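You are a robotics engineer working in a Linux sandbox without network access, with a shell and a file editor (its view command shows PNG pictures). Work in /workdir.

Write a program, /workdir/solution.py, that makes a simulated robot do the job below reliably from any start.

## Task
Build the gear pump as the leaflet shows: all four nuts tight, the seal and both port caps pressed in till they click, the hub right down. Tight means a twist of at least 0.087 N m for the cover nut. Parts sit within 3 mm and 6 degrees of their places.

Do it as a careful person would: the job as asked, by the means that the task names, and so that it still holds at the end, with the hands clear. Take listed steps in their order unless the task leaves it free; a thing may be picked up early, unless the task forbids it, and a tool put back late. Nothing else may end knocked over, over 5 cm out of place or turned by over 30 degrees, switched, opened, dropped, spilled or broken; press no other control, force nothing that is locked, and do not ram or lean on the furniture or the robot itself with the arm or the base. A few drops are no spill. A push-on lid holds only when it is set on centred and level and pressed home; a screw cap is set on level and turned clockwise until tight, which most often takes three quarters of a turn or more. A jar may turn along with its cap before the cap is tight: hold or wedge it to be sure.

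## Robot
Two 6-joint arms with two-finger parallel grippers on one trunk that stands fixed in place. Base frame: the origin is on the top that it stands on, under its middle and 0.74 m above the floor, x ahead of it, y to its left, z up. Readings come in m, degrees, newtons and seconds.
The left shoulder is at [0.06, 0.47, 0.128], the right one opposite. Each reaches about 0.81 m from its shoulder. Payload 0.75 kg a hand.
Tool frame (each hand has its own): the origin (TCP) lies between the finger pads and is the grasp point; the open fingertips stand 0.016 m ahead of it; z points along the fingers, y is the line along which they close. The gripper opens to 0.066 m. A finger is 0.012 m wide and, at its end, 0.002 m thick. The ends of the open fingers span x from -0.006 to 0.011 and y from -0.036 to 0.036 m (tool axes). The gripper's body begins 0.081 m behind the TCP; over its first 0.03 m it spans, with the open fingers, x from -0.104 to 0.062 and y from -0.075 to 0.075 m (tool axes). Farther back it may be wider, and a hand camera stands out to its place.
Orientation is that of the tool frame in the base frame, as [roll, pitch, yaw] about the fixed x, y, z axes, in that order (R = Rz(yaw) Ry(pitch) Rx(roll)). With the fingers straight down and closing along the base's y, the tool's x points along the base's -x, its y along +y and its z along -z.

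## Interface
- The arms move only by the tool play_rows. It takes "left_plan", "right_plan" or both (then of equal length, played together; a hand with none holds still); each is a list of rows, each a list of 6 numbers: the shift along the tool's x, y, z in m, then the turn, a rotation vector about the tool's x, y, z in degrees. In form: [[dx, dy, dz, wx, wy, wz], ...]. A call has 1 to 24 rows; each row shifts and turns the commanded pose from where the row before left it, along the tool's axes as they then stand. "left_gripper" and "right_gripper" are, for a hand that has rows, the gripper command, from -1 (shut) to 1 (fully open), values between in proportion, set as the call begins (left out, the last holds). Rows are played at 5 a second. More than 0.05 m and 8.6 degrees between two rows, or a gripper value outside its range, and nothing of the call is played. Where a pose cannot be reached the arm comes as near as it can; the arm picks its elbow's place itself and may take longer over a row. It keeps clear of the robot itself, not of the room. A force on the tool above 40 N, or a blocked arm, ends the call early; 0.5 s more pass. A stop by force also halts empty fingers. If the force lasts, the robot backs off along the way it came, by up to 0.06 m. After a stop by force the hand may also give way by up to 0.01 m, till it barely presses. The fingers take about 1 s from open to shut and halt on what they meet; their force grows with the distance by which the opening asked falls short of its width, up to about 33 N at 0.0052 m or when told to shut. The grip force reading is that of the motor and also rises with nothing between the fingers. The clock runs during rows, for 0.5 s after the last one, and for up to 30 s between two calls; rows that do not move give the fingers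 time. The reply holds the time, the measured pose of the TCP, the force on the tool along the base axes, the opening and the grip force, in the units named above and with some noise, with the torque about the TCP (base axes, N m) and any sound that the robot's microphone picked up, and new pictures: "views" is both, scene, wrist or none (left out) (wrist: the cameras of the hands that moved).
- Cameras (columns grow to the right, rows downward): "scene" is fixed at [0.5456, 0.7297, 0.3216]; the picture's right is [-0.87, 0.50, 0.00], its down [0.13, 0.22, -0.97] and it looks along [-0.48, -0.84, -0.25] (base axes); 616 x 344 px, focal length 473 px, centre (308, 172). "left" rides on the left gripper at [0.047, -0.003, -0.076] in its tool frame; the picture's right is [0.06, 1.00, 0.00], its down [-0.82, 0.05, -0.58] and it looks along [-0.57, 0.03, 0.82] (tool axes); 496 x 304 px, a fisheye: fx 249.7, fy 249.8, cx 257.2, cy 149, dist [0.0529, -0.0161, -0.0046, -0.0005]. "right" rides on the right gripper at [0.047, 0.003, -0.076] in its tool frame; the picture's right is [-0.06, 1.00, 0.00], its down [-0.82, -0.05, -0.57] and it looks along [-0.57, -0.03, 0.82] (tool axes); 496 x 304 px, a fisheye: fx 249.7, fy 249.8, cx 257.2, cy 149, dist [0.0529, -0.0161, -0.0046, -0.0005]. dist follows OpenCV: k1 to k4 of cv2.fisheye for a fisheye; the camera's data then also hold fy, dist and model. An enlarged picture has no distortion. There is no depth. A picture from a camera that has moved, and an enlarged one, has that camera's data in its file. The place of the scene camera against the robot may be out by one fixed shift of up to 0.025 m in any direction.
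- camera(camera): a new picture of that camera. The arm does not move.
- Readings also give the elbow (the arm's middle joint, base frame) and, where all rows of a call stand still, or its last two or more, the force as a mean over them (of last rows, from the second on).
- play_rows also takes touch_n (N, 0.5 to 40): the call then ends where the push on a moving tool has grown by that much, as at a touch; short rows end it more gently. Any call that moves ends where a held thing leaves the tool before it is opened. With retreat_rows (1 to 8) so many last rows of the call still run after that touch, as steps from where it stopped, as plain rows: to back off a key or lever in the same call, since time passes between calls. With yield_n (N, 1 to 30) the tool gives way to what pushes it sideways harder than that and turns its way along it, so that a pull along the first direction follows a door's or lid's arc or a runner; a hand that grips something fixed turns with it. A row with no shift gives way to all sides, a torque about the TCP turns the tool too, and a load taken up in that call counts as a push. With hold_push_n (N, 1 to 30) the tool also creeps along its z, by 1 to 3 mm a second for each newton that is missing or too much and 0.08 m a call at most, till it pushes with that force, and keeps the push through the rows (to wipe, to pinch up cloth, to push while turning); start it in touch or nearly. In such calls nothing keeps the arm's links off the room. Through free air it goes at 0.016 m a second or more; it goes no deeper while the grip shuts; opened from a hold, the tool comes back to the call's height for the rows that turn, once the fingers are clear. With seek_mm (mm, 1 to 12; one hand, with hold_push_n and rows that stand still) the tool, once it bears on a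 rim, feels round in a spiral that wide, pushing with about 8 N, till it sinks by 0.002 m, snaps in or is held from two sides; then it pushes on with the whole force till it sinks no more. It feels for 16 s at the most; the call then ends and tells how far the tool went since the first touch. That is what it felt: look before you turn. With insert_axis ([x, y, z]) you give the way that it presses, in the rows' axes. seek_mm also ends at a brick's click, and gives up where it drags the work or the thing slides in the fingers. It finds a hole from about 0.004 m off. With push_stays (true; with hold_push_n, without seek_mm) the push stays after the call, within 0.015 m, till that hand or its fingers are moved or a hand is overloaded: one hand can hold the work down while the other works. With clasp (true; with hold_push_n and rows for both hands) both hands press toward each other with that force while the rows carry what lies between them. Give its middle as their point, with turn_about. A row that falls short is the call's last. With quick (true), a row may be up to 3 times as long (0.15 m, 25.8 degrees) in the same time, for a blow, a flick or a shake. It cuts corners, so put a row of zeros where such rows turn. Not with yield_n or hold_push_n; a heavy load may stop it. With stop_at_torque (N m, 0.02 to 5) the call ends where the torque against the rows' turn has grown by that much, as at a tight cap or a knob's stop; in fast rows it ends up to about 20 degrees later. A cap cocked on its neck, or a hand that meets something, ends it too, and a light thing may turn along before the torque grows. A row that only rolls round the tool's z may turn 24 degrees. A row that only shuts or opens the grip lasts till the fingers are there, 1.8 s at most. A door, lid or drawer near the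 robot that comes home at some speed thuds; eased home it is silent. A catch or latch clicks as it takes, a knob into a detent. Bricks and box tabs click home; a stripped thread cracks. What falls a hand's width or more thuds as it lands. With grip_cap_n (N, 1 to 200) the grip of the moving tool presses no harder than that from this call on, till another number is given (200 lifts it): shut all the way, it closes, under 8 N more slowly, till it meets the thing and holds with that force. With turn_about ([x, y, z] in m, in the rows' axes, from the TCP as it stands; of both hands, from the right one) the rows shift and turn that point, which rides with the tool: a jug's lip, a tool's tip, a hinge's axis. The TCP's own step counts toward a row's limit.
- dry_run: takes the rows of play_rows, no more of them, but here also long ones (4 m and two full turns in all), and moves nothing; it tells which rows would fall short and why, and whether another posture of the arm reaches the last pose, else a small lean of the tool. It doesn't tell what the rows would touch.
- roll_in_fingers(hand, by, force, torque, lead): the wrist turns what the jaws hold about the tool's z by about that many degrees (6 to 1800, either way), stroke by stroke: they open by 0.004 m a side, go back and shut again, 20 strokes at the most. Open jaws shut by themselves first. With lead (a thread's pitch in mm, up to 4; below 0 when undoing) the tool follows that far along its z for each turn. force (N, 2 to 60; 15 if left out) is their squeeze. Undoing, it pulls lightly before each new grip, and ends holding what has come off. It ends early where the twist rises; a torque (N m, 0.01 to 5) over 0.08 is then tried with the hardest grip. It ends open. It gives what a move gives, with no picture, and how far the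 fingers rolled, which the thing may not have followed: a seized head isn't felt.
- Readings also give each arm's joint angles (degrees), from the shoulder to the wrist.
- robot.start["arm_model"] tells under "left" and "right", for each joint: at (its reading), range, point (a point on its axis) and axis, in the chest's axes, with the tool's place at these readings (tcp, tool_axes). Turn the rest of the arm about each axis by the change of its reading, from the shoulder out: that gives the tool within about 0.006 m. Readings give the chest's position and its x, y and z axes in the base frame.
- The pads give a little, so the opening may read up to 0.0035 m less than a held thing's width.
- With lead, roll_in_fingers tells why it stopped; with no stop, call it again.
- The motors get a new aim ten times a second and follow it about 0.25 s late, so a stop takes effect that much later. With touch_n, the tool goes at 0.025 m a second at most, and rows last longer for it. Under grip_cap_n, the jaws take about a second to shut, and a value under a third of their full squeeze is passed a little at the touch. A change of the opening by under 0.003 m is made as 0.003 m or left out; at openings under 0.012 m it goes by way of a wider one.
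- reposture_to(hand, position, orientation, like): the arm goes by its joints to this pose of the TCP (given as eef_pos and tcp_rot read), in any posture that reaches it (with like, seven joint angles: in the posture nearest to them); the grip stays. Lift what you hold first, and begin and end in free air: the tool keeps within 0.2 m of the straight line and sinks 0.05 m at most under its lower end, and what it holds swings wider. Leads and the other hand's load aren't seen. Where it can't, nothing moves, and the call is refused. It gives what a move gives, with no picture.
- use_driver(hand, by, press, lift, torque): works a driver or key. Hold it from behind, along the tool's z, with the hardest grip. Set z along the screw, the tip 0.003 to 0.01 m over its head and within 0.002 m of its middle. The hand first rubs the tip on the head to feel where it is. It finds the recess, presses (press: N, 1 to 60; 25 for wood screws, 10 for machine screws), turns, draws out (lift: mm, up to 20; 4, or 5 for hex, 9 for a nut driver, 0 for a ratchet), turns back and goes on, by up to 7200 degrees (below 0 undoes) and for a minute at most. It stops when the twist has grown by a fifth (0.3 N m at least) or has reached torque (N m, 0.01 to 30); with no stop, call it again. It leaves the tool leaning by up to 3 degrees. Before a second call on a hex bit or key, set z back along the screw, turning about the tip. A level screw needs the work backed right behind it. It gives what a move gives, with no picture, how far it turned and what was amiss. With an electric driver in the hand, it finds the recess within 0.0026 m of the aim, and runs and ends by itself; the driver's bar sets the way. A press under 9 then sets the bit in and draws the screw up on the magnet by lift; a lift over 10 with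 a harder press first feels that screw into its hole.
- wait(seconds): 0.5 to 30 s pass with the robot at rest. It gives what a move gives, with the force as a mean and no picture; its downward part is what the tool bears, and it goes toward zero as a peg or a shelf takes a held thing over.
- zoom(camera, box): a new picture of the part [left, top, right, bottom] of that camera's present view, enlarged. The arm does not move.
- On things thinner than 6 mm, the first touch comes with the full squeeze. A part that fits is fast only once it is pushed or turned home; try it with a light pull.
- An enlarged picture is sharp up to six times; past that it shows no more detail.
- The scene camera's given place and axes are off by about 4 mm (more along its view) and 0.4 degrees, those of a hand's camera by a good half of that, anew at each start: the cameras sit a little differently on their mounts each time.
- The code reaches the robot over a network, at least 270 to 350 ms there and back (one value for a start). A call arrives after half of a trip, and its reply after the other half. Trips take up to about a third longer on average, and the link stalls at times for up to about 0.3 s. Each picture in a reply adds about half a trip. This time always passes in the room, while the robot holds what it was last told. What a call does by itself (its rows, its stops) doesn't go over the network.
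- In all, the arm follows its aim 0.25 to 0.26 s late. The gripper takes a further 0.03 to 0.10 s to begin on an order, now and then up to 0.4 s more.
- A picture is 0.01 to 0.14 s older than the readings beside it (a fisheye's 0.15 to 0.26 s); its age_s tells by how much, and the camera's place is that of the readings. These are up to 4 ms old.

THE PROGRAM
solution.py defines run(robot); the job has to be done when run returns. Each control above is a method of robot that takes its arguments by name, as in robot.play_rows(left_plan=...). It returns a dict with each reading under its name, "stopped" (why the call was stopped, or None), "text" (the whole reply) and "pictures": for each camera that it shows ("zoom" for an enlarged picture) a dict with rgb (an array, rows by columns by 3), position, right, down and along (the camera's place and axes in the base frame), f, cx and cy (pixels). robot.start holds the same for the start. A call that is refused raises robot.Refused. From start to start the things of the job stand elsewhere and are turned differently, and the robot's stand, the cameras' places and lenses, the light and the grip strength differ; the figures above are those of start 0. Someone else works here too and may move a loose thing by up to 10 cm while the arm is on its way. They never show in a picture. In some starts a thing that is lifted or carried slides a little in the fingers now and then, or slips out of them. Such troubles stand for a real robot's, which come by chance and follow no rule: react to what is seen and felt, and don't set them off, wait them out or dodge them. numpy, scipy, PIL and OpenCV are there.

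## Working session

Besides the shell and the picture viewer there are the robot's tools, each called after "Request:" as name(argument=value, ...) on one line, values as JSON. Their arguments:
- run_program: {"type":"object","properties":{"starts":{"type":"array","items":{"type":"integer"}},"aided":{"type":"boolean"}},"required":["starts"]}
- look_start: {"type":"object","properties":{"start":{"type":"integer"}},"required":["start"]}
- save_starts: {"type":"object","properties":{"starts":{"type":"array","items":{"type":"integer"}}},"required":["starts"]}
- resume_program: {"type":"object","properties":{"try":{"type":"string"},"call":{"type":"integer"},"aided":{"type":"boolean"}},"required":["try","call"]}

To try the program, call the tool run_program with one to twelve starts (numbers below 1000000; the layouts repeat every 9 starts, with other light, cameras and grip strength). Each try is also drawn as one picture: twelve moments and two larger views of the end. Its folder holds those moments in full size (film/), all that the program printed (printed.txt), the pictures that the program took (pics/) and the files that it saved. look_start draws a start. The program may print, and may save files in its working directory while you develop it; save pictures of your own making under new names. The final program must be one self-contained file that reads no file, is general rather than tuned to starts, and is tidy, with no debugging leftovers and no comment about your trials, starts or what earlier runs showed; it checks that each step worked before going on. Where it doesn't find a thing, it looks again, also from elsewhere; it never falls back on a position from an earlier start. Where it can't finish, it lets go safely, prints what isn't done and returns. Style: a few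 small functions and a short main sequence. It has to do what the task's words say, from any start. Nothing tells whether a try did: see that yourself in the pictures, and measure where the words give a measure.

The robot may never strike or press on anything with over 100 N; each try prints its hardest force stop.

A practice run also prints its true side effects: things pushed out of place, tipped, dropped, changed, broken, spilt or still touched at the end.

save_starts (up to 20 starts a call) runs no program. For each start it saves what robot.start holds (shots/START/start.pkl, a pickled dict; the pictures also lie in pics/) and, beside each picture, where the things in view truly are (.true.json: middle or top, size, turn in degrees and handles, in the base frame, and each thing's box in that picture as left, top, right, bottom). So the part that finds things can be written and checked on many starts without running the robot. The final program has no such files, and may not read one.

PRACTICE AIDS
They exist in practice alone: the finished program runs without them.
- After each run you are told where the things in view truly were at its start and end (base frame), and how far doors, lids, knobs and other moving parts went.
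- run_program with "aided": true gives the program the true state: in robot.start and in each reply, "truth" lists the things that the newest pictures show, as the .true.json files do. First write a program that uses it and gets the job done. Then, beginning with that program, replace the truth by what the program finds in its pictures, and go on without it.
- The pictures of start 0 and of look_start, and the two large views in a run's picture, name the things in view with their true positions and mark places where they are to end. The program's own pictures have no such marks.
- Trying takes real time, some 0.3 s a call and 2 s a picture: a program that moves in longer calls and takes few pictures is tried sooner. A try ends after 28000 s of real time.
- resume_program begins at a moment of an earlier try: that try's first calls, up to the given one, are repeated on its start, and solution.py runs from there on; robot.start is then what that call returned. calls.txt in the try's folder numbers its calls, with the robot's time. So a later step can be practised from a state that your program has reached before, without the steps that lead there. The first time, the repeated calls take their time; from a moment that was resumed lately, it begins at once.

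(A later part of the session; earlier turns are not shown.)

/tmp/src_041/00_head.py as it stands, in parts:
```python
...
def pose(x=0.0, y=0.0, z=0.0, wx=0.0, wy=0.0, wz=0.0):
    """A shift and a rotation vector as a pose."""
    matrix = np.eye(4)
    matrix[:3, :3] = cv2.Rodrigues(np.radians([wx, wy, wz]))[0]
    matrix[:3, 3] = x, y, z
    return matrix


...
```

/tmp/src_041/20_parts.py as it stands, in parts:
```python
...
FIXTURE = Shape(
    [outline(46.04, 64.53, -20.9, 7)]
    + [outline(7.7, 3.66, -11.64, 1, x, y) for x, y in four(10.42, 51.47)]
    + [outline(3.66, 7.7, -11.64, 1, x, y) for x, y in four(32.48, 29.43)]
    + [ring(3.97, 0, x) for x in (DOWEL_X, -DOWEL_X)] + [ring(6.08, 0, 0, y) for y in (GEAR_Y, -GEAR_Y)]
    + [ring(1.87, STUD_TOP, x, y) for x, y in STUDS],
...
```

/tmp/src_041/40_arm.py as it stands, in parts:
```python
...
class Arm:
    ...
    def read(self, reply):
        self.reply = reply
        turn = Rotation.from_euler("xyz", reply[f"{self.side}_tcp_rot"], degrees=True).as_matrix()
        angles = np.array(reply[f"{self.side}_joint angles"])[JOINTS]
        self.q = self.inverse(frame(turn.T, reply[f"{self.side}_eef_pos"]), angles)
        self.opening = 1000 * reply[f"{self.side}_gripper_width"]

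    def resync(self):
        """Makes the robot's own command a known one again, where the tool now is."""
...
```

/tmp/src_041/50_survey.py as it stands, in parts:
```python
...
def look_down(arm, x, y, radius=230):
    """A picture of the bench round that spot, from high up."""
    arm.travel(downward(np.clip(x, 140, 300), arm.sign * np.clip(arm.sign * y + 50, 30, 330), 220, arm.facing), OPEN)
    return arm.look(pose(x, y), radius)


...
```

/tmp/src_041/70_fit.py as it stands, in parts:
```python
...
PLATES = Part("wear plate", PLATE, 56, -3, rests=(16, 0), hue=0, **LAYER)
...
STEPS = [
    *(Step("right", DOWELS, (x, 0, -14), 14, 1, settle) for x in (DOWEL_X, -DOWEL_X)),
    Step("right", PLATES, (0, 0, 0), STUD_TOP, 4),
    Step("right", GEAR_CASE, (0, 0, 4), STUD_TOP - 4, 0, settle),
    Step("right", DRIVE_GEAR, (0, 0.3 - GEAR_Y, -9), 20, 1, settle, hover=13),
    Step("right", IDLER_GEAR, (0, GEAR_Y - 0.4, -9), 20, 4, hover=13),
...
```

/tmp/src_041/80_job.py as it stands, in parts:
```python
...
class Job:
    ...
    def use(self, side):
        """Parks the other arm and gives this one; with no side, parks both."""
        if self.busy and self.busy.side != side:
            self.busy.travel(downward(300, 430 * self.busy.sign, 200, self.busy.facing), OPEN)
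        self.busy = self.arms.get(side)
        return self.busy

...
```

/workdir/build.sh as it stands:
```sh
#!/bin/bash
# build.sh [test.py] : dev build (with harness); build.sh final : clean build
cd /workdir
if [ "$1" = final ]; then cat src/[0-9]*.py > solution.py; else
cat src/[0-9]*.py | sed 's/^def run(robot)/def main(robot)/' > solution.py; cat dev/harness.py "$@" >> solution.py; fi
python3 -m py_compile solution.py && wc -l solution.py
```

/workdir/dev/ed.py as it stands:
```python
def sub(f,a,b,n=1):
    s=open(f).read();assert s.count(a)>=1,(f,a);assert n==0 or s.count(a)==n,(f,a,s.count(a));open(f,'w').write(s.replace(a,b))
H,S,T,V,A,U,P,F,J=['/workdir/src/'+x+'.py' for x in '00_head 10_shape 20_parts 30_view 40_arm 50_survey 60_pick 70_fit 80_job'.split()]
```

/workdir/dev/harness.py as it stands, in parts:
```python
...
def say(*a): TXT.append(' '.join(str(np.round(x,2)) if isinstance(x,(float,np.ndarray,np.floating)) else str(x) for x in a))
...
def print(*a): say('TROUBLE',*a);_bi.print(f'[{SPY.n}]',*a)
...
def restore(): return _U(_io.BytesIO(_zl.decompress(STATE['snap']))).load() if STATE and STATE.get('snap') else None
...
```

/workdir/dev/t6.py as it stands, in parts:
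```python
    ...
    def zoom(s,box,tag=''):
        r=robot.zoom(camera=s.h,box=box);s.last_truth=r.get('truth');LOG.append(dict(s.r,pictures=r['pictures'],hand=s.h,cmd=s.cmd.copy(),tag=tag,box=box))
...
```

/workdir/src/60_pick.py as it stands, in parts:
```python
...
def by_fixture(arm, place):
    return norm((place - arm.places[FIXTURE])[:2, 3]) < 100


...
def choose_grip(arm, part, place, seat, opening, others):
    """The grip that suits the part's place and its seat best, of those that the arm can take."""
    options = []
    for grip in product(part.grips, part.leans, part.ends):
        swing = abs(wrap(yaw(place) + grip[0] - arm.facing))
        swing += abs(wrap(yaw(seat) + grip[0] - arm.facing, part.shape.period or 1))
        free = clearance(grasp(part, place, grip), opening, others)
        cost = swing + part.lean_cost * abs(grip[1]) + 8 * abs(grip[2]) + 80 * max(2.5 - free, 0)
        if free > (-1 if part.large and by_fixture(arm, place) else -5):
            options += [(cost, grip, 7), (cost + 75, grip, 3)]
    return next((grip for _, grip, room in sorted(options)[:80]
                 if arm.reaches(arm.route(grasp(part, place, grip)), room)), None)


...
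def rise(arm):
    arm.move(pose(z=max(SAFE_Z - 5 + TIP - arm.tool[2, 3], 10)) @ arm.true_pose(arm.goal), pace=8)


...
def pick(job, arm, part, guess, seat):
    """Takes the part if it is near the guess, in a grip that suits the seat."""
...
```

```bash
cd /workdir; grep -v "search@\|fit@\|reach " runs/046_start619/trace.txt | cut -c1-200 | head -60
```

```text
  GRIP wear plate (270, 0, 0) clear 9.0 cpu 0.03
  128 t293.4 r mv [ 154.9 -291.    44. ] err [-1.5  1.7  1.1] [ 0.2 -0.1 -0.2] F [0.3, 0.9, 2.8] w 65.5 
  129 look f432
  GRIP wear plate (270, 0, 22) clear -1.69 cpu 0.03
  131 t298.6 r mv [ 148.5 -271.3   35.3] err [-0.3  4.5  3.8] [ 1.   0.4 -0.4] F [1.2, 3.2, 11.7] w 64.8 
   # 132 play_rows stops so far: 1, the hardest at 43 N | stopped in row 7 (right hand): the force on the tool passed its limit at 43 N (the readings are from after the stop); the commanded pose is no
   # 133 reposture_to stops so far: 1, the hardest at 43 N
Traceback (most recent call last):
  File "solution.py", line 1502, in run
    try: main(SPY)
         ~~~~^^^^^
  File "solution.py", line 1514, in main
    pick(job,arm,PLATES,pose(155,-294,15.5,0,-20,2),arm.places[FIXTURE])
    ~~~~^^^^^^^^^^^^^^^^^^^^^^^^^^^^^^^^^^^^^^^^^^^^^^^^^^^^^^^^^^^^^^^^
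  File "solution.py", line 1471, in g
    t=_tm.process_time();r=f(*a,**k);fn(r,_tm.process_time()-t,*a,**k);return r
                           ~^^^^^^^^
  File "solution.py", line 1079, in pick
    place, grip = approach(job, arm, part, guess, seat, opening) or (None, None)
                  ~~~~~~~~^^^^^^^^^^^^^^^^^^^^^^^^^^^^^^^^^^^^^^
  File "solution.py", line 1054, in approach
    arm.arrive(grasp(part, place, grip, over), 1.0)
    ~~~~~~~~~~^^^^^^^^^^^^^^^^^^^^^^^^^^^^^^^^^^^^^
  File "solution.py", line 1431, in g
    r=f(self,*a,**k);after(self,r,*a,**k);return r
  File "solution.py", line 604, in arrive
    self.play(aims + aims[-1:])
    ~~~~~~~~~^^^^^^^^^^^^^^^^^^
  File "solution.py", line 547, in play
    self.send(rows_between([self.forward(q)[0] for q in [self.aim, *aims[start:start + 24]]]), opening)
    ~~~~~~~~~^^^^^^^^^^^^^^^^^^^^^^^^^^^^^^^^^^^^^^^^^^^^^^^^^^^^^^^^^^^^^^^^^^^^^^^^^^^^^^^^^^^^^^^^^^
  File "solution.py", line 534, in send
    raise Trouble(f"the {self.side} arm had to stop: {reason}")
<run_path>.Trouble: the right arm had to stop: stopped in row 7 (right hand): the force on the tool passed its limit at 43 N (the readings are from after the stop); the commanded pose is now the measu
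```

```bash
cd /workdir/dev; python3 - <<'E'
from ed import *
sub(P,"if free > (-1 if part.large and by_fixture(arm, place) else -5):","if free > (-1 if part.large else -5):")
sub(P,"options += [(cost, grip, 7), (cost + 75, grip, 3)]","options += [(cost, grip, 7), (cost + 75, grip, 3), (cost + 300, grip, 1)]")
E
cat > k4.py <<'E'
_i0=install
def install(job,step):
    say('STEP',STEPS.index(step),step.part.name,'t',SPY.clock);_i0(job,step)
def main(robot):
    job=restore()
    for a in job.arms.values(): a.read(robot.start)
    arm=job.use('right');arm.resync();arm.bumps=[];arm.command=18/33-1
    rise(arm);look_down(arm,158,-295)
    pick(job,arm,PLATES,pose(155.3,-294.1,15.5,0,-20.4,1.9),arm.places[FIXTURE])
    for i in 2,3: install(job,STEPS[i])
    _bi.print('RECOVERED')
E
cd ..; ./build.sh dev/state.py dev/k4.py
```

```text
1516 solution.py
```

Request:
resume_program(try="041_start619", call=125)

```text
start 619: the program ran to its end; ended at 442 s after 68 calls; force stops 0; side effects: none; picture: runs/047_start619/film.png
truly, at the start (base frame, m): drive gear middle [0.069, -0.275, 0.045], turned 90.0 degrees; idler gear middle [0.069, -0.21, 0.027], turned 90.0 degrees; wear plate middle [0.162, -0.295, 0.018], turned 92.0 degrees; wear plate middle [0.17, -0.171, 0.018], turned 90.0 degrees; thick washer middle [0.123, 0.171, 0.018], turned 90.0 degrees; thick washer middle [0.123, 0.217, 0.018], turned 90.0 degrees; thick washer middle [0.123, 0.263, 0.018], turned 90.0 degrees; thick washer middle [0.123, 0.309, 0.018], turned 90.0 degrees; gear case middle [0.257, -0.138, 0.01], turned 75.0 degrees; front cover middle [-0.006, 0.215, 0.01], turned 106.0 degrees; coupling hub middle [0.074, 0.269, 0.011], turned 90.0 degrees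; cover nut middle [0.175, 0.184, 0.013], turned 105.0 degrees; cover nut middle [0.154, 0.213, 0.013], turned 88.0 degrees; cover nut middle [0.178, 0.241, 0.013], turned 91.0 degrees; cover nut middle [0.169, 0.298, 0.013], turned 83.0 degrees; shaft seal middle [0.069, -0.146, 0.02], turned 90.0 degrees
truly, at the end (base frame, m): drive gear middle [0.069, -0.275, 0.045], turned 90.0 degrees; idler gear middle [0.069, -0.21, 0.027], turned 90.0 degrees; dowel pin middle [0.135, 0.015, 0.04], turned 89.0 degrees; wear plate middle [0.114, 0.015, 0.032], turned 90.0 degrees; dowel pin middle [0.094, 0.015, 0.04], turned 89.0 degrees; wear plate middle [0.17, -0.171, 0.018], turned 90.0 degrees; thick washer middle [0.123, 0.171, 0.018], turned 90.0 degrees; thick washer middle [0.123, 0.217, 0.018], turned 90.0 degrees; thick washer middle [0.123, 0.263, 0.018], turned 90.0 degrees; thick washer middle [0.123, 0.309, 0.018], turned 90.0 degrees; gear case middle [0.115, 0.015, 0.044], turned 90.0 degrees; front cover middle [-0.006, 0.215, 0.01], turned 106.0 degrees; coupling hub middle [0.074, 0.269, 0.011], turned 90.0 degrees; cover nut middle [0.175, 0.184, 0.013], turned 105.0 degrees; cover nut middle [0.154, 0.213, 0.013], turned 88.0 degrees; cover nut middle [0.178, 0.241, 0.013], turned 91.0 degrees
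RECOVERED
calls 193 clock 441.8 real 266
```

```bash
cd /workdir; grep -v "search@\|fit@" runs/047_start619/trace.txt | cut -c1-200 | head -60
```

```text
  127 t291.8 r mv [ 157.4 -292.2  124.4] err [-0.9 -0.8 -0.2] [-0.1  0.1  0.1] F [-0.6, 0.1, -4.0] w 18.0 
  128 t294.3 r mv [ 158. -330.  220.] err [ 0.6 -2.3  0.6] [ 0.2  0.3 -0.1] F [-1.0, 0.4, -4.4] w 65.5 
  129 look f396
  130 reach True 7 [ 155. -291.   12.] q [ 62. -14. 148.  -2.  46. -29.]
  GRIP wear plate (270, 0, 0) clear 9.0 cpu 0.03
  131 t299.0 r mv [ 155.2 -291.1   44. ] err [1.3 1.4 2.3] [ 0.4 -0.1 -0.4] F [0.0, 0.8, 1.9] w 65.5 
  132 look f434
  133 reach False 7 [ 157. -293.   14.] q [ 78. -28. 163. -34.  30.  11.]
  134 reach False 7 [ 157. -293.   15.] q [ 69. -36. 171. -28.  15.  -4.]
  135 reach True 3 [ 157. -293.   14.] q [ 78. -28. 163. -34.  30.  11.]
  GRIP wear plate (270, 14, 0) clear 2.31 cpu 0.11
  136 t304.8 r mv [ 148.7 -293.4   36.1] err [-0.3  1.   1.7] [ 0.3  0.5 -0.1] F [1.5, 3.4, 1.7] w 65.5 
  139 t313.7 r ARR [ 153.6 -293.3   23. ] err [-0.7 -1.2 -0.2] [-0.1 -0.1  0.3] F [1.8, 1.9, 2.3] w 65.5 
  140 look f426
  141 t316.5 r mv [ 157.2 -294.    13.7] err [-0.2 -1.2  1.4] [ 0.3 -0.1  0. ] F [-8.6, -9.4, 21.4] w 65.8 
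  142 grip 0.0 -> w 55.7 f 28.8 [ 155.4 -294.3   13.2]
  143 t321.8 r mv [ 157.2 -294.    38.7] err [-0.6 -2.7 -3.3] [-0.3  0.1 -0.1] F [-1.0, -0.2, -4.9] w 55.7 
  PICK wear plate True
STEP 2 wear plate t 321.8
  145 reach True 8 [111.  19.  27.] q [83. 24. 95.  1. 47. -7.]
  147 t330.3 r mv [110.5  18.9 105.4] err [-0.5 -0.3 -1.7] [-0.4  0.1 -0.2] F [0.3, 1.9, 1.1] w 55.7 
  148 look f374
  HAND [ 0.1  0.  -0. ] [-0.8 -0.1  0.1]
  149 t334.7 r ARR [110.4  18.1  95.4] err [-0.   0.2  0.3] [-0.1  0.2 -0.1] F [0.4, 1.0, 1.6] w 55.7 
  150 t337.9 r mv [110.4  18.1  84.9] err [-0.1 -0.2 -1.1] [-0.1  0.2 -0.1] F [0.5, 0.5, 1.1] w 55.7 
  151 t340.8 r mv [110.4  18.1  72.9] err [ 0.4 -0.4 -1.8] [-0.2  0.  -0.2] F [2.0, 0.7, 0.4] w 55.7 
  152 t343.7 r mv [110.4  18.1  60.9] err [-0.  -0.3 -1.3] [-0.2  0.  -0.3] F [-0.4, -0.2, 0.2] w 55.7 
  153 t346.6 r mv [110.4  18.1  48.9] err [ 0.1 -0.1 -1.5] [-0.2  0.1 -0.4] F [1.5, 1.4, 0.1] w 55.7 
  154 t349.4 r mv [110.4  18.1  36.9] err [ 0.5 -0.1 -1.7] [-0.2  0.1 -0.6] F [0.8, 1.3, 0.0] w 55.7 
  155 t351.5 r mv [110.4  18.1  31.4] err [ 0.4 -0.   1.3] [-0.2  0.1 -0.6] F [-0.3, -3.1, 10.1] w 55.7 
  LOWER True 5.3
  156 grip 64.0 -> w 63.8 f 0.0 [110.8  18.9  33. ]
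  157 t357.8 r mv [110.4  18.1 113.9] err [-0.6  0.5 -2.4] [-0.4 -0.1  0.2] F [-0.1, -0.9, -3.4] w 63.8 
  158 t360.4 r mv [110.5   6.1 115. ] err [-0.5 -0.7 -3. ] [-0.4 -0.  -0.1] F [-0.1, -2.4, 0.5] w 63.8 
  159 look f616
CHECK wear plate least 0 [-0.4 -0.6  2.2  0.1 -0.  -0. ]
STEP 3 gear case t 360.4
  161 t367.1 r mv [ 140. -330.  220.] err [1.9 0.3 2.4] [ 0.4 -0.1 -0. ] F [-0.2, 3.5, 2.8] w 63.8 
  162 look f392
  SPOT CASE [ 140 -280] [[254.0, -136.0, 1.0]] cpu 3.1
  163 reach True 7 [ 254. -133.    5.] q [ 60.  18. 109.  -2.  53. -15.]
  GRIP gear case (90, 0, 0) clear 9.0 cpu 0.04
  164 t376.1 r mv [ 254.5 -132.6   45.5] err [ 2.8 -2.2 -0.1] [-0.1 -0.1 -0.9] F [0.6, 0.8, 1.3] w 63.8 
  165 look f452
  166 reach True 7 [ 255. -133.    6.] q [ 60.  18. 109.  -2.  53. -14.]
  GRIP gear case (90, 0, 0) clear 9.0 cpu 0.06
  167 t378.9 r mv [ 254.8 -132.6   38.6] err [ 2.8 -1.8  0.7] [-0.2 -0.  -0.6] F [-0.9, -0.5, 2.6] w 63.8 
  169 t384.8 r ARR [ 254.8 -132.6   24.6] err [ 0.1  0.8 -0.2] [-0.  -0.1  0.1] F [1.1, 0.4, 1.5] w 63.8 
  170 look f452
  171 t387.0 r mv [ 254.7 -133.    20.7] err [-0.3  0.5 -0.2] [-0.1 -0.1  0.1] F [0.8, 0.8, 1.9] w 63.8 
  172 t389.1 r mv [ 254.7 -133.    13.2] err [-0.3  0.5  0.7] [ 0.  -0.1  0. ] F [0.8, 0.6, 1.9] w 63.8 
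  173 t391.1 r mv [ 254.8 -133.     5.7] err [-0.9 -0.1  1.6] [ 0.  -0.2 -0. ] F [0.7, 0.5, 1.8] w 63.8 
  174 grip 0.0 -> w 55.7 f 29.6 [ 254.  -132.9    6.8]
  175 t396.0 r mv [ 254.8 -133.    30.7] err [-2.1 -1.7 -3.8] [-0.6  0.2  0.1] F [-0.1, -0.1, -5.7] w 55.7 
  PICK gear case True
  176 reach True 8 [111.  19.  39.] q [84. 32. 78. -2. 70. -5.]
  177 t401.5 r mv [110.5  19.  112.7] err [-1.7 -0.3 -2. ] [-0.2 -0.1 -0.3] F [-0.8, 2.0, 0.8] w 55.7 
  178 look f374
  HAND [-0.  -0.2  0. ] [-0. -0. -0.]
  181 t413.3 r ARR [110.5  19.1 102.7] err [ 0.8 -0.1 -0.9] [ 0.1 -0.2  0.1] F [0.5, -0.8, 0.9] w 55.7 
```

```bash
cd /workdir; ./build.sh final; cp solution.py dev/final_048.py; cp -r src /tmp/src_048; awk 'length>120' solution.py | wc -l; grep -n "print(\|open(\|truth\|#" solution.py | cut -c1-170; python3 - <<'E'
import ast,re
s=open('/workdir/solution.py').read();t=ast.parse(s)
names=[n.name for n in ast.walk(t) if isinstance(n,(ast.FunctionDef,ast.ClassDef))]+[x.id for n in t.body if isinstance(n,ast.Assign) for tg in n.targets for x in ast.walk(tg) if isinstance(x,ast.Name)]
print([n for n in names if len(re.findall(r'\b'+n+r'\b',s))<2])
print(sorted(((n.end_lineno-n.lineno+1,n.name) for n in ast.walk(t) if isinstance(n,ast.FunctionDef)),reverse=True)[:6])
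E
```

```text
1408 solution.py
0
16:# ---------------------------------------------------------------- geometry
66:# ---------------------------------------------------------------- shapes
149:    top = 50.0      # it may lie among things that stand this high
169:# ---------------------------------------------------------------- the things of the job
269:# ---------------------------------------------------------------- seeing
422:# ---------------------------------------------------------------- moving
700:# ---------------------------------------------------------------- finding the fixed things
776:# ---------------------------------------------------------------- finding and taking the parts
788:    sure: float             # the support at which a picture is taken to show it
789:    grips: tuple = ROUND    # the directions that the tool's x may take in the part's frame
791:    rests: tuple = (0,)     # the heights above the bench at which it may be found
792:    pad: float = 3.0        # where along the tool's x it is held
793:    play: float = 0.0       # by how much it is turned when it does not go in
795:    hue: int = None         # its strongest colour channel, if it is reddish or blue
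796:    ends: tuple = (0,)      # how far from its middle it may be held
797:    lean_cost: float = 2.5  # how many degrees of the wrist's swing it is worth to save one of lean
798:    fallen: object = None   # the same thing lying on its side
799:    upright: tuple = ()     # to stand that up: where it is held, the tool's lean at the end, and its middle's height
1133:# ---------------------------------------------------------------- fitting the parts
1147:    home: object = None     # what is done before it is let go
1148:    finish: object = None   # and after
1149:    hover: float = 5.0      # how far above the mouth it has room to be lined up
1296:# ---------------------------------------------------------------- the job
1368:        print(f"{trouble}; trying again")
1404:        print(f"Stopped: {trouble}. Not fitted:", ", ".join(step.part.name for step in STEPS if step not in job.fitted))
1408:        print(f"The arm could not be parked: {trouble}")
['run']
[(31, 'sweep'), (28, 'calibrate'), (24, 'approach'), (23, 'screw'), (22, 'fit'), (22, '__init__')]
```

Request:
run_program(starts=[700,701,702,703,704,705,706,707,708,709,710,711], aided=false)

```text
start 700: the program ran to its end; ended at 2112 s after 956 calls; force stops 0; side effects: none; picture: runs/048_start700/film.png
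truly, at the start (base frame, m): drive gear middle [0.069, -0.275, 0.045], turned 90.0 degrees; idler gear middle [0.069, -0.21, 0.027], turned 90.0 degrees; dowel pin middle [0.02, -0.242, 0.028], turned 90.0 degrees; wear plate middle [0.162, -0.295, 0.018], turned 92.0 degrees; dowel pin middle [0.02, -0.178, 0.028], turned 90.0 degrees; wear plate middle [0.17, -0.171, 0.018], turned 90.0 degrees; thick washer middle [0.123, 0.171, 0.018], turned 90.0 degrees; thick washer middle [0.123, 0.217, 0.018], turned 90.0 degrees; thick washer middle [0.123, 0.263, 0.018], turned 90.0 degrees; thick washer middle [0.123, 0.309, 0.018], turned 90.0 degrees; gear case middle [0.257, -0.138, 0.01], turned 75.0 degrees; front cover middle [-0.006, 0.215, 0.01], turned 106.0 degrees; coupling hub middle [0.074, 0.269, 0.011], turned 90.0 degrees; cover nut middle [0.175, 0.184, 0.013], turned 105.0 degrees; cover nut middle [0.154, 0.213, 0.013], turned 88.0 degrees; cover nut middle [0.178, 0.241, 0.013], turned 91.0 degrees
truly, at the end (base frame, m): drive gear middle [0.115, 0.002, 0.062], turned 89.0 degrees; wear plate middle [0.115, 0.015, 0.032], turned 90.0 degrees; wear plate middle [0.115, 0.015, 0.056], turned 90.0 degrees; thick washer middle [0.097, -0.021, 0.079], turned 87.0 degrees; thick washer middle [0.133, -0.022, 0.079], turned 89.0 degrees; gear case middle [0.115, 0.015, 0.044], turned 90.0 degrees; front cover middle [0.115, 0.016, 0.068], turned 90.0 degrees; coupling hub middle [0.115, 0.002, 0.098], turned 90.0 degrees; cover nut middle [0.097, 0.052, 0.085], turned 80.0 degrees; cover nut middle [0.097, -0.022, 0.085], turned 143.0 degrees; cover nut middle [0.133, 0.052, 0.085], turned 177.0 degrees; cover nut middle [0.133, -0.022, 0.085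], turned 18.0 degrees; shaft seal middle [0.115, 0.002, 0.077], turned 87.0 degrees; port cap middle [0.101, 0.029, 0.08], turned 88.0 degrees; port cap middle [0.129, 0.029, 0.08], turned 89.0 degrees; nut driver middle [0.261, 0.193, 0.015], turned -71.0 degrees

start 701: the program ran to its end; ended at 1928 s after 904 calls; force stops 0; side effects: none; picture: runs/048_start701/film.png
truly, at the start (base frame, m): drive gear middle [0.069, -0.275, 0.045], turned 90.0 degrees; idler gear middle [0.069, -0.21, 0.027], turned 90.0 degrees; dowel pin middle [0.02, -0.242, 0.028], turned 90.0 degrees; wear plate middle [0.17, -0.299, 0.018], turned 90.0 degrees; dowel pin middle [0.02, -0.178, 0.028], turned 90.0 degrees; wear plate middle [0.167, -0.169, 0.018], turned 92.0 degrees; thick washer middle [0.123, 0.171, 0.018], turned 90.0 degrees; thick washer middle [0.123, 0.217, 0.018], turned 90.0 degrees; thick washer middle [0.123, 0.263, 0.018], turned 90.0 degrees; thick washer middle [0.123, 0.309, 0.018], turned 90.0 degrees; gear case middle [0.26, -0.227, 0.01], turned 63.0 degrees; front cover middle [0.014, 0.181, 0.01], turned 92.0 degrees; coupling hub middle [0.066, 0.318, 0.011], turned 60.0 degrees; cover nut middle [0.167, 0.171, 0.021], turned 90.0 degrees; cover nut middle [0.169, 0.233, 0.013], turned 88.0 degrees; cover nut middle [0.172, 0.277, 0.013], turned 92.0 degrees
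truly, at the end (base frame, m): drive gear middle [0.115, 0.002, 0.062], turned 90.0 degrees; idler gear middle [0.115, 0.029, 0.044], turned 75.0 degrees; wear plate middle [0.115, 0.015, 0.032], turned 90.0 degrees; wear plate middle [0.115, 0.015, 0.056], turned 90.0 degrees; thick washer middle [0.133, 0.052, 0.079], turned 96.0 degrees; thick washer middle [0.097, -0.022, 0.079], turned 89.0 degrees; thick washer middle [0.097, 0.053, 0.079], turned 89.0 degrees; thick washer middle [0.133, -0.022, 0.079], turned 89.0 degrees; gear case middle [0.115, 0.016, 0.044], turned 90.0 degrees; front cover middle [0.115, 0.015, 0.068], turned 90.0 degrees; coupling hub middle [0.115, 0.002, 0.098], turned 90.0 degrees; cover nut middle [0.097, -0.022, 0.085], turned 40.0 degrees; cover nut middle [0.133, 0.052, 0.085], turned 38.0 degrees; cover nut middle [0.097, 0.052, 0.085], turned 94.0 degrees; cover nut middle [0.133, -0.022, 0.085], turned -26.0 degrees; shaft seal middle [0.115, 0.002, 0.077], turned 91.0 degrees

start 702: the program ran to its end; ended at 2094 s after 950 calls; force stops 0; side effects: none; picture: runs/048_start702/film.png
truly, at the start (base frame, m): drive gear middle [0.069, -0.275, 0.045], turned 90.0 degrees; idler gear middle [0.069, -0.21, 0.027], turned 90.0 degrees; wear plate middle [0.17, -0.299, 0.018], turned 90.0 degrees; wear plate middle [0.175, -0.166, 0.018], turned 93.0 degrees; thick washer middle [0.123, 0.171, 0.018], turned 90.0 degrees; thick washer middle [0.123, 0.217, 0.018], turned 90.0 degrees; thick washer middle [0.123, 0.263, 0.018], turned 90.0 degrees; thick washer middle [0.123, 0.309, 0.018], turned 90.0 degrees; gear case middle [0.265, -0.132, 0.01], turned 88.0 degrees; front cover middle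 [0.063, 0.146, 0.01], turned 99.0 degrees; coupling hub middle [0.055, 0.271, 0.011], turned 113.0 degrees; cover nut middle [0.158, 0.177, 0.013], turned 84.0 degrees; cover nut middle [0.18, 0.223, 0.013], turned 81.0 degrees; cover nut middle [0.155, 0.273, 0.013], turned 91.0 degrees; cover nut middle [0.153, 0.312, 0.013], turned 87.0 degrees; shaft seal middle [0.069, -0.146, 0.02], turned 90.0 degrees
truly, at the end (base frame, m): drive gear middle [0.115, 0.002, 0.062], turned 90.0 degrees; wear plate middle [0.115, 0.016, 0.032], turned 90.0 degrees; wear plate middle [0.115, 0.016, 0.056], turned 90.0 degrees; thick washer middle [0.133, 0.053, 0.079], turned 83.0 degrees; thick washer middle [0.097, -0.021, 0.079], turned 89.0 degrees; thick washer middle [0.097, 0.052, 0.079], turned 89.0 degrees; thick washer middle [0.133, -0.022, 0.079], turned 89.0 degrees; gear case middle [0.115, 0.016, 0.044], turned 90.0 degrees; front cover middle [0.115, 0.016, 0.068], turned 90.0 degrees; coupling hub middle [0.115, 0.002, 0.098], turned 91.0 degrees; cover nut middle [0.097, -0.022, 0.085], turned 46.0 degrees; cover nut middle [0.133, 0.052, 0.085], turned -97.0 degrees; cover nut middle [0.097, 0.052, 0.085], turned 29.0 degrees; cover nut middle [0.133, -0.022, 0.085], turned -25.0 degrees; shaft seal middle [0.115, 0.002, 0.077], turned 89.0 degrees; port cap middle [0.101, 0.029, 0.08], turned 89.0 degrees

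start 703: the program ran to its end; ended at 1903 s after 877 calls; force stops 0; side effects: none; picture: runs/048_start703/film.png
truly, at the start (base frame, m): drive gear middle [0.069, -0.275, 0.045], turned 90.0 degrees; idler gear middle [0.069, -0.21, 0.027], turned 90.0 degrees; wear plate middle [0.174, -0.298, 0.018], turned 89.0 degrees; wear plate middle [0.169, -0.169, 0.018], turned 88.0 degrees; thick washer middle [0.123, 0.171, 0.018], turned 90.0 degrees; thick washer middle [0.123, 0.217, 0.018], turned 90.0 degrees; thick washer middle [0.123, 0.263, 0.018], turned 90.0 degrees; thick washer middle [0.123, 0.309, 0.018], turned 90.0 degrees; gear case middle [0.29, -0.146, 0.01], turned 102.0 degrees; front cover middle [-0.026, 0.144, 0.01], turned 88.0 degrees; coupling hub middle [0.079, 0.271, 0.011], turned 116.0 degrees; cover nut middle [0.139, 0.173, 0.013], turned 98.0 degrees; cover nut middle [0.167, 0.217, 0.021], turned 90.0 degrees; cover nut middle [0.158, 0.243, 0.013], turned 88.0 degrees; cover nut middle [0.159, 0.27, 0.013], turned 100.0 degrees; shaft seal middle [0.069, -0.146, 0.02], turned 90.0 degrees
truly, at the end (base frame, m): drive gear middle [0.115, 0.001, 0.062], turned 89.0 degrees; wear plate middle [0.115, 0.015, 0.032], turned 89.0 degrees; wear plate middle [0.115, 0.015, 0.056], turned 89.0 degrees; thick washer middle [0.133, 0.052, 0.079], turned 137.0 degrees; thick washer middle [0.097, -0.022, 0.079], turned 89.0 degrees; thick washer middle [0.098, 0.052, 0.079], turned 89.0 degrees; thick washer middle [0.133, -0.022, 0.079], turned 89.0 degrees; gear case middle [0.115, 0.015, 0.044], turned 89.0 degrees; front cover middle [0.115, 0.015, 0.068], turned 90.0 degrees; coupling hub middle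 [0.115, 0.001, 0.098], turned 88.0 degrees; cover nut middle [0.097, -0.022, 0.085], turned 155.0 degrees; cover nut middle [0.097, 0.052, 0.085], turned 35.0 degrees; cover nut middle [0.133, 0.052, 0.085], turned 94.0 degrees; cover nut middle [0.133, -0.022, 0.085], turned 37.0 degrees; port cap middle [0.101, 0.028, 0.08], turned 90.0 degrees; port cap middle [0.129, 0.028, 0.08], turned 90.0 degrees

start 704: the program ran to its end; ended at 1963 s after 897 calls; force stops 0; side effects: none; picture: runs/048_start704/film.png
truly, at the start (base frame, m): drive gear middle [0.069, -0.275, 0.045], turned 90.0 degrees; dowel pin middle [0.02, -0.242, 0.028], turned 90.0 degrees; wear plate middle [0.17, -0.299, 0.018], turned 90.0 degrees; dowel pin middle [0.02, -0.178, 0.028], turned 90.0 degrees; wear plate middle [0.164, -0.168, 0.018], turned 85.0 degrees; thick washer middle [0.123, 0.171, 0.018], turned 90.0 degrees; thick washer middle [0.123, 0.217, 0.018], turned 90.0 degrees; thick washer middle [0.123, 0.263, 0.018], turned 90.0 degrees; thick washer middle [0.123, 0.309, 0.018], turned 90.0 degrees; gear case middle [0.267, -0.21, 0.01], turned 97.0 degrees; front cover middle [-0.014, 0.212, 0.01], turned 118.0 degrees; coupling hub middle [0.074, 0.294, 0.011], turned 80.0 degrees; cover nut middle [0.177, 0.192, 0.013], turned 92.0 degrees; cover nut middle [0.157, 0.235, 0.013], turned 83.0 degrees; cover nut middle [0.171, 0.281, 0.013], turned 104.0 degrees; cover nut middle [0.182, 0.308, 0.013], turned 89.0 degrees
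truly, at the end (base frame, m): drive gear middle [0.115, 0.002, 0.062], turned 94.0 degrees; wear plate middle [0.115, 0.015, 0.032], turned 90.0 degrees; wear plate middle [0.115, 0.016, 0.056], turned 90.0 degrees; thick washer middle [0.133, 0.052, 0.079], turned 90.0 degrees; thick washer middle [0.097, -0.021, 0.079], turned 90.0 degrees; thick washer middle [0.098, 0.052, 0.079], turned 80.0 degrees; thick washer middle [0.133, -0.022, 0.079], turned 89.0 degrees; gear case middle [0.115, 0.015, 0.044], turned 90.0 degrees; front cover middle [0.115, 0.015, 0.068], turned 90.0 degrees; coupling hub middle [0.115, 0.002, 0.098], turned 91.0 degrees; cover nut middle [0.097, -0.022, 0.085], turned 104.0 degrees; cover nut middle [0.133, 0.052, 0.085], turned 36.0 degrees; cover nut middle [0.133, -0.022, 0.085], turned 93.0 degrees; cover nut middle [0.097, 0.052, 0.085], turned -25.0 degrees; shaft seal middle [0.115, 0.002, 0.077], turned 89.0 degrees; port cap middle [0.101, 0.029, 0.08], turned 88.0 degrees

start 705: the program ran to its end; ended at 1994 s after 905 calls; force stops 0; side effects: none; picture: runs/048_start705/film.png
truly, at the start (base frame, m): drive gear middle [0.069, -0.275, 0.045], turned 90.0 degrees; idler gear middle [0.069, -0.21, 0.027], turned 90.0 degrees; dowel pin middle [0.02, -0.242, 0.028], turned 90.0 degrees; wear plate middle [0.17, -0.299, 0.018], turned 90.0 degrees; dowel pin middle [0.02, -0.178, 0.028], turned 90.0 degrees; wear plate middle [0.157, -0.184, 0.017], turned 89.0 degrees; thick washer middle [0.123, 0.171, 0.018], turned 90.0 degrees; thick washer middle [0.123, 0.217, 0.018], turned 90.0 degrees; thick washer middle [0.123, 0.263, 0.018], turned 90.0 degrees; thick washer middle [0.123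, 0.309, 0.018], turned 90.0 degrees; gear case middle [0.248, -0.118, 0.01], turned 99.0 degrees; front cover middle [-0.039, 0.118, 0.01], turned 65.0 degrees; coupling hub middle [0.081, 0.215, 0.011], turned 98.0 degrees; cover nut middle [0.157, 0.167, 0.013], turned 80.0 degrees; cover nut middle [0.166, 0.232, 0.013], turned -20.0 degrees; cover nut middle [0.171, 0.247, 0.013], turned -34.0 degrees
truly, at the end (base frame, m): drive gear middle [0.115, 0.002, 0.062], turned 90.0 degrees; wear plate middle [0.114, 0.015, 0.032], turned 90.0 degrees; wear plate middle [0.114, 0.015, 0.056], turned 90.0 degrees; thick washer middle [0.133, 0.052, 0.079], turned 92.0 degrees; thick washer middle [0.097, -0.022, 0.079], turned 90.0 degrees; thick washer middle [0.097, 0.052, 0.079], turned 91.0 degrees; thick washer middle [0.133, -0.022, 0.079], turned 90.0 degrees; gear case middle [0.114, 0.016, 0.044], turned 90.0 degrees; front cover middle [0.114, 0.015, 0.068], turned 90.0 degrees; coupling hub middle [0.115, 0.002, 0.098], turned 88.0 degrees; cover nut middle [0.097, -0.022, 0.085], turned -16.0 degrees; cover nut middle [0.133, 0.052, 0.085], turned -16.0 degrees; cover nut middle [0.097, 0.052, 0.085], turned -84.0 degrees; cover nut middle [0.133, -0.022, 0.085], turned 92.0 degrees; shaft seal middle [0.114, 0.002, 0.077], turned 90.0 degrees; port cap middle [0.1, 0.028, 0.08], turned 90.0 degrees

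start 706: the program ran to its end; ended at 2007 s after 911 calls; force stops 0; side effects: none; picture: runs/048_start706/film.png
truly, at the start (base frame, m): drive gear middle [0.069, -0.275, 0.045], turned 90.0 degrees; idler gear middle [0.069, -0.21, 0.027], turned 90.0 degrees; wear plate middle [0.169, -0.305, 0.018], turned 87.0 degrees; wear plate middle [0.17, -0.171, 0.018], turned 90.0 degrees; thick washer middle [0.123, 0.171, 0.018], turned 90.0 degrees; thick washer middle [0.123, 0.217, 0.018], turned 90.0 degrees; thick washer middle [0.123, 0.263, 0.018], turned 90.0 degrees; thick washer middle [0.123, 0.309, 0.018], turned 90.0 degrees; gear case middle [0.269, -0.094, 0.01], turned 111.0 degrees; front cover middle [0.002, 0.153, 0.01], turned 67.0 degrees; coupling hub middle [0.033, 0.282, 0.011], turned 89.0 degrees; cover nut middle [0.167, 0.171, 0.021], turned 90.0 degrees; cover nut middle [0.181, 0.23, 0.013], turned 84.0 degrees; cover nut middle [0.175, 0.277, 0.013], turned 70.0 degrees; cover nut middle [0.167, 0.309, 0.021], turned 90.0 degrees; shaft seal middle [0.069, -0.146, 0.02], turned 90.0 degrees
truly, at the end (base frame, m): drive gear middle [0.115, 0.002, 0.062], turned 87.0 degrees; wear plate middle [0.114, 0.016, 0.032], turned 90.0 degrees; wear plate middle [0.114, 0.016, 0.056], turned 90.0 degrees; thick washer middle [0.097, -0.022, 0.079], turned 90.0 degrees; thick washer middle [0.096, 0.052, 0.079], turned 89.0 degrees; thick washer middle [0.133, -0.022, 0.079], turned 89.0 degrees; gear case middle [0.115, 0.016, 0.044], turned 90.0 degrees; front cover middle [0.115, 0.015, 0.068], turned 90.0 degrees; coupling hub middle [0.115, 0.002, 0.098], turned 86.0 degrees; cover nut middle [0.097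, -0.022, 0.085], turned 115.0 degrees; cover nut middle [0.133, 0.052, 0.085], turned -95.0 degrees; cover nut middle [0.097, 0.052, 0.085], turned 37.0 degrees; cover nut middle [0.133, -0.022, 0.085], turned 97.0 degrees; port cap middle [0.101, 0.028, 0.08], turned 90.0 degrees; port cap middle [0.129, 0.028, 0.08], turned 89.0 degrees; nut driver middle [0.247, 0.187, 0.015], turned -99.0 degrees

start 707: the program ran to its end; ended at 1928 s after 901 calls; force stops 0; side effects: none; picture: runs/048_start707/film.png
truly, at the start (base frame, m): drive gear middle [0.069, -0.275, 0.045], turned 90.0 degrees; idler gear middle [0.069, -0.21, 0.027], turned 90.0 degrees; dowel pin middle [0.02, -0.242, 0.028], turned 90.0 degrees; wear plate middle [0.17, -0.299, 0.018], turned 90.0 degrees; dowel pin middle [0.02, -0.178, 0.028], turned 90.0 degrees; wear plate middle [0.179, -0.17, 0.018], turned 92.0 degrees; thick washer middle [0.123, 0.171, 0.018], turned 90.0 degrees; thick washer middle [0.123, 0.217, 0.018], turned 90.0 degrees; thick washer middle [0.123, 0.263, 0.018], turned 90.0 degrees; thick washer middle [0.123, 0.309, 0.018], turned 90.0 degrees; gear case middle [0.274, -0.197, 0.01], turned 96.0 degrees; front cover middle [0.012, 0.148, 0.01], turned 69.0 degrees; coupling hub middle [0.001, 0.334, 0.011], turned 100.0 degrees; cover nut middle [0.158, 0.178, 0.013], turned 104.0 degrees; cover nut middle [0.172, 0.23, 0.013], turned 78.0 degrees; cover nut middle [0.158, 0.259, 0.013], turned 84.0 degrees
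truly, at the end (base frame, m): drive gear middle [0.115, 0.002, 0.062], turned 89.0 degrees; wear plate middle [0.115, 0.015, 0.032], turned 90.0 degrees; wear plate middle [0.115, 0.015, 0.056], turned 90.0 degrees; thick washer middle [0.133, 0.052, 0.079], turned 90.0 degrees; thick washer middle [0.097, -0.021, 0.079], turned 90.0 degrees; thick washer middle [0.097, 0.053, 0.079], turned 89.0 degrees; thick washer middle [0.133, -0.021, 0.079], turned 89.0 degrees; gear case middle [0.115, 0.015, 0.044], turned 90.0 degrees; front cover middle [0.115, 0.016, 0.068], turned 90.0 degrees; coupling hub middle [0.115, 0.002, 0.098], turned 88.0 degrees; cover nut middle [0.097, 0.052, 0.085], turned 31.0 degrees; cover nut middle [0.133, 0.052, 0.085], turned 94.0 degrees; cover nut middle [0.097, -0.022, 0.085], turned -22.0 degrees; cover nut middle [0.133, -0.022, 0.085], turned 152.0 degrees; port cap middle [0.101, 0.029, 0.08], turned 90.0 degrees; port cap middle [0.129, 0.029, 0.08], turned 89.0 degrees

start 708: the program ran to its end; ended at 1992 s after 911 calls; force stops 0; side effects: none; picture: runs/048_start708/film.png
truly, at the start (base frame, m): drive gear middle [0.069, -0.275, 0.045], turned 90.0 degrees; idler gear middle [0.069, -0.21, 0.027], turned 90.0 degrees; dowel pin middle [0.02, -0.242, 0.028], turned 90.0 degrees; wear plate middle [0.177, -0.303, 0.018], turned 96.0 degrees; dowel pin middle [0.02, -0.178, 0.028], turned 90.0 degrees; wear plate middle [0.17, -0.171, 0.018], turned 90.0 degrees; thick washer middle [0.123, 0.171, 0.018], turned 90.0 degrees; thick washer middle [0.123, 0.217, 0.018], turned 90.0 degrees; thick washer middle [0.123, 0.263, 0.018], turned 90.0 degrees; thick washer middle [0.123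, 0.309, 0.018], turned 90.0 degrees; gear case middle [0.297, -0.1, 0.01], turned 95.0 degrees; front cover middle [0.057, 0.164, 0.01], turned 92.0 degrees; coupling hub middle [-0.006, 0.323, 0.011], turned 129.0 degrees; cover nut middle [0.167, 0.171, 0.021], turned 90.0 degrees; cover nut middle [0.16, 0.231, 0.013], turned 98.0 degrees; cover nut middle [0.181, 0.283, 0.013], turned 95.0 degrees
truly, at the end (base frame, m): drive gear middle [0.115, 0.002, 0.062], turned 91.0 degrees; wear plate middle [0.115, 0.016, 0.032], turned 90.0 degrees; wear plate middle [0.115, 0.016, 0.056], turned 90.0 degrees; thick washer middle [0.133, 0.053, 0.079], turned 89.0 degrees; thick washer middle [0.097, -0.021, 0.079], turned 89.0 degrees; thick washer middle [0.097, 0.052, 0.079], turned 89.0 degrees; thick washer middle [0.133, -0.021, 0.079], turned 89.0 degrees; gear case middle [0.115, 0.016, 0.044], turned 90.0 degrees; front cover middle [0.115, 0.016, 0.068], turned 90.0 degrees; coupling hub middle [0.115, 0.002, 0.098], turned 92.0 degrees; cover nut middle [0.097, -0.022, 0.085], turned 97.0 degrees; cover nut middle [0.133, 0.052, 0.085], turned 38.0 degrees; cover nut middle [0.133, -0.022, 0.085], turned 94.0 degrees; cover nut middle [0.097, 0.052, 0.085], turned 96.0 degrees; shaft seal middle [0.115, 0.002, 0.077], turned 89.0 degrees; port cap middle [0.101, 0.029, 0.08], turned 90.0 degrees

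start 709: the program ran to its end; ended at 2007 s after 919 calls; force stops 0; side effects: none; picture: runs/048_start709/film.png
truly, at the start (base frame, m): drive gear middle [0.069, -0.275, 0.045], turned 90.0 degrees; idler gear middle [0.069, -0.21, 0.027], turned 90.0 degrees; dowel pin middle [0.02, -0.242, 0.028], turned 90.0 degrees; wear plate middle [0.162, -0.295, 0.018], turned 92.0 degrees; dowel pin middle [0.02, -0.178, 0.028], turned 90.0 degrees; wear plate middle [0.17, -0.171, 0.018], turned 90.0 degrees; thick washer middle [0.123, 0.171, 0.018], turned 90.0 degrees; thick washer middle [0.123, 0.217, 0.018], turned 90.0 degrees; thick washer middle [0.123, 0.263, 0.018], turned 90.0 degrees; thick washer middle [0.123, 0.309, 0.018], turned 90.0 degrees; gear case middle [0.257, -0.138, 0.01], turned 75.0 degrees; front cover middle [-0.006, 0.215, 0.01], turned 106.0 degrees; coupling hub middle [0.074, 0.269, 0.011], turned 90.0 degrees; cover nut middle [0.175, 0.184, 0.013], turned 105.0 degrees; cover nut middle [0.154, 0.213, 0.013], turned 88.0 degrees; cover nut middle [0.178, 0.241, 0.013], turned 91.0 degrees
truly, at the end (base frame, m): drive gear middle [0.115, 0.002, 0.062], turned 89.0 degrees; wear plate middle [0.115, 0.015, 0.032], turned 90.0 degrees; wear plate middle [0.115, 0.015, 0.056], turned 89.0 degrees; thick washer middle [0.133, 0.052, 0.079], turned 89.0 degrees; thick washer middle [0.097, -0.022, 0.079], turned 90.0 degrees; thick washer middle [0.097, 0.052, 0.079], turned 88.0 degrees; thick washer middle [0.133, -0.022, 0.079], turned 89.0 degrees; gear case middle [0.115, 0.015, 0.044], turned 90.0 degrees; front cover middle [0.115, 0.015, 0.068], turned 90.0 degrees; coupling hub middle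 [0.115, 0.002, 0.098], turned 89.0 degrees; cover nut middle [0.097, -0.022, 0.085], turned 101.0 degrees; cover nut middle [0.133, 0.052, 0.085], turned -24.0 degrees; cover nut middle [0.133, -0.022, 0.085], turned 95.0 degrees; cover nut middle [0.097, 0.052, 0.085], turned 35.0 degrees; port cap middle [0.101, 0.028, 0.08], turned 89.0 degrees; port cap middle [0.129, 0.028, 0.08], turned 90.0 degrees

start 710: the program ran to its end; ended at 2072 s after 947 calls; force stops 0; side effects: none; picture: runs/048_start710/film.png
truly, at the start (base frame, m): drive gear middle [0.069, -0.275, 0.045], turned 90.0 degrees; idler gear middle [0.069, -0.21, 0.027], turned 90.0 degrees; dowel pin middle [0.02, -0.242, 0.028], turned 90.0 degrees; wear plate middle [0.17, -0.299, 0.018], turned 90.0 degrees; dowel pin middle [0.02, -0.178, 0.028], turned 90.0 degrees; wear plate middle [0.167, -0.169, 0.018], turned 92.0 degrees; thick washer middle [0.123, 0.171, 0.018], turned 90.0 degrees; thick washer middle [0.123, 0.217, 0.018], turned 90.0 degrees; thick washer middle [0.123, 0.263, 0.018], turned 90.0 degrees; thick washer middle [0.123, 0.309, 0.018], turned 90.0 degrees; gear case middle [0.26, -0.227, 0.01], turned 63.0 degrees; front cover middle [0.014, 0.181, 0.01], turned 92.0 degrees; coupling hub middle [0.066, 0.318, 0.011], turned 60.0 degrees; cover nut middle [0.167, 0.171, 0.021], turned 90.0 degrees; cover nut middle [0.169, 0.233, 0.013], turned 88.0 degrees; cover nut middle [0.172, 0.277, 0.013], turned 92.0 degrees
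truly, at the end (base frame, m): drive gear middle [0.115, 0.001, 0.062], turned 92.0 degrees; wear plate middle [0.115, 0.014, 0.032], turned 90.0 degrees; wear plate middle [0.115, 0.015, 0.056], turned 90.0 degrees; thick washer middle [0.133, 0.052, 0.079], turned 89.0 degrees; thick washer middle [0.097, -0.022, 0.079], turned 89.0 degrees; thick washer middle [0.097, 0.052, 0.079], turned 89.0 degrees; thick washer middle [0.133, -0.022, 0.079], turned 89.0 degrees; gear case middle [0.115, 0.015, 0.044], turned 90.0 degrees; front cover middle [0.115, 0.015, 0.068], turned 89.0 degrees; coupling hub middle [0.115, 0.001, 0.098], turned 92.0 degrees; cover nut middle [0.097, -0.022, 0.085], turned 40.0 degrees; cover nut middle [0.133, 0.052, 0.085], turned 40.0 degrees; cover nut middle [0.097, 0.052, 0.085], turned 92.0 degrees; cover nut middle [0.133, -0.022, 0.085], turned -23.0 degrees; shaft seal middle [0.115, 0.002, 0.077], turned 89.0 degrees; port cap middle [0.101, 0.028, 0.08], turned 90.0 degrees
the right arm had to stop: the gear case slipped out; trying again

start 711: the program ran to its end; ended at 1974 s after 913 calls; force stops 0; side effects: none; picture: runs/048_start711/film.png
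truly, at the start (base frame, m): drive gear middle [0.069, -0.275, 0.045], turned 90.0 degrees; idler gear middle [0.069, -0.21, 0.027], turned 90.0 degrees; dowel pin middle [0.02, -0.242, 0.028], turned 90.0 degrees; wear plate middle [0.17, -0.299, 0.018], turned 90.0 degrees; dowel pin middle [0.02, -0.178, 0.028], turned 90.0 degrees; wear plate middle [0.175, -0.166, 0.018], turned 93.0 degrees; thick washer middle [0.123, 0.171, 0.018], turned 90.0 degrees; thick washer middle [0.123, 0.217, 0.018], turned 90.0 degrees; thick washer middle [0.123, 0.263, 0.018], turned 90.0 degrees; thick washer middle [0.123, 0.309, 0.018], turned 90.0 degrees; gear case middle [0.265, -0.132, 0.01], turned 88.0 degrees; front cover middle [0.063, 0.146, 0.01], turned 99.0 degrees; coupling hub middle [0.055, 0.271, 0.011], turned 113.0 degrees; cover nut middle [0.158, 0.177, 0.013], turned 84.0 degrees; cover nut middle [0.18, 0.223, 0.013], turned 81.0 degrees; cover nut middle [0.155, 0.273, 0.013], turned 91.0 degrees
truly, at the end (base frame, m): drive gear middle [0.115, 0.002, 0.062], turned 90.0 degrees; wear plate middle [0.115, 0.016, 0.032], turned 90.0 degrees; wear plate middle [0.115, 0.016, 0.056], turned 90.0 degrees; thick washer middle [0.133, 0.052, 0.079], turned 89.0 degrees; thick washer middle [0.097, -0.021, 0.079], turned 91.0 degrees; thick washer middle [0.097, 0.053, 0.079], turned 89.0 degrees; thick washer middle [0.133, -0.021, 0.079], turned 89.0 degrees; gear case middle [0.115, 0.016, 0.044], turned 90.0 degrees; front cover middle [0.115, 0.016, 0.068], turned 90.0 degrees; coupling hub middle [0.115, 0.002, 0.098], turned 92.0 degrees; cover nut middle [0.097, -0.022, 0.085], turned -23.0 degrees; cover nut middle [0.133, 0.052, 0.085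], turned 97.0 degrees; cover nut middle [0.097, 0.052, 0.085], turned 32.0 degrees; cover nut middle [0.133, -0.022, 0.085], turned -27.0 degrees; shaft seal middle [0.115, 0.002, 0.077], turned 90.0 degrees; port cap middle [0.101, 0.029, 0.081], turned 88.0 degrees
```

```bash
cd /workdir; cmp solution.py dev/final_048.py && echo same; for s in runs/048_start7*; do echo -n "$s: "; cat $s/printed.txt | tr '\n' '|'; echo; done; python3 - <<'E'
import glob,cv2,numpy as np
ims=[];ends=[]
for d in sorted(glob.glob('/workdir/runs/048_start7*')):
    ps=sorted(glob.glob(d+'/pics/*zoom.png'),key=lambda p:int(p.split('/')[-1].split('_')[0]))
    im=cv2.resize(cv2.imread(ps[-1]),(380,380));cv2.putText(im,d[-3:],(4,18),0,.6,(0,255,255),2);ims.append(im)
    f=cv2.imread(sorted(glob.glob(d+'/film/*.png'))[-1]);f=cv2.resize(f,(616,344));cv2.putText(f,d[-3:],(4,18),0,.6,(0,255,255),2);ends.append(f)
cv2.imwrite('/tmp/a.png',np.vstack([np.hstack(ims[i:i+4]) for i in (0,4,8)]))
cv2.imwrite('/tmp/b.png',np.vstack([np.hstack(ends[i:i+3]) for i in (0,3,6,9)]))
E
```

```text
same
runs/048_start700: 
runs/048_start701: 
runs/048_start702: 
runs/048_start703: 
runs/048_start704: 
runs/048_start705: 
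runs/048_start706: 
runs/048_start707: 
runs/048_start708: 
runs/048_start709: 
runs/048_start710: the right arm had to stop: the gear case slipped out; trying again|
runs/048_start711: 
```

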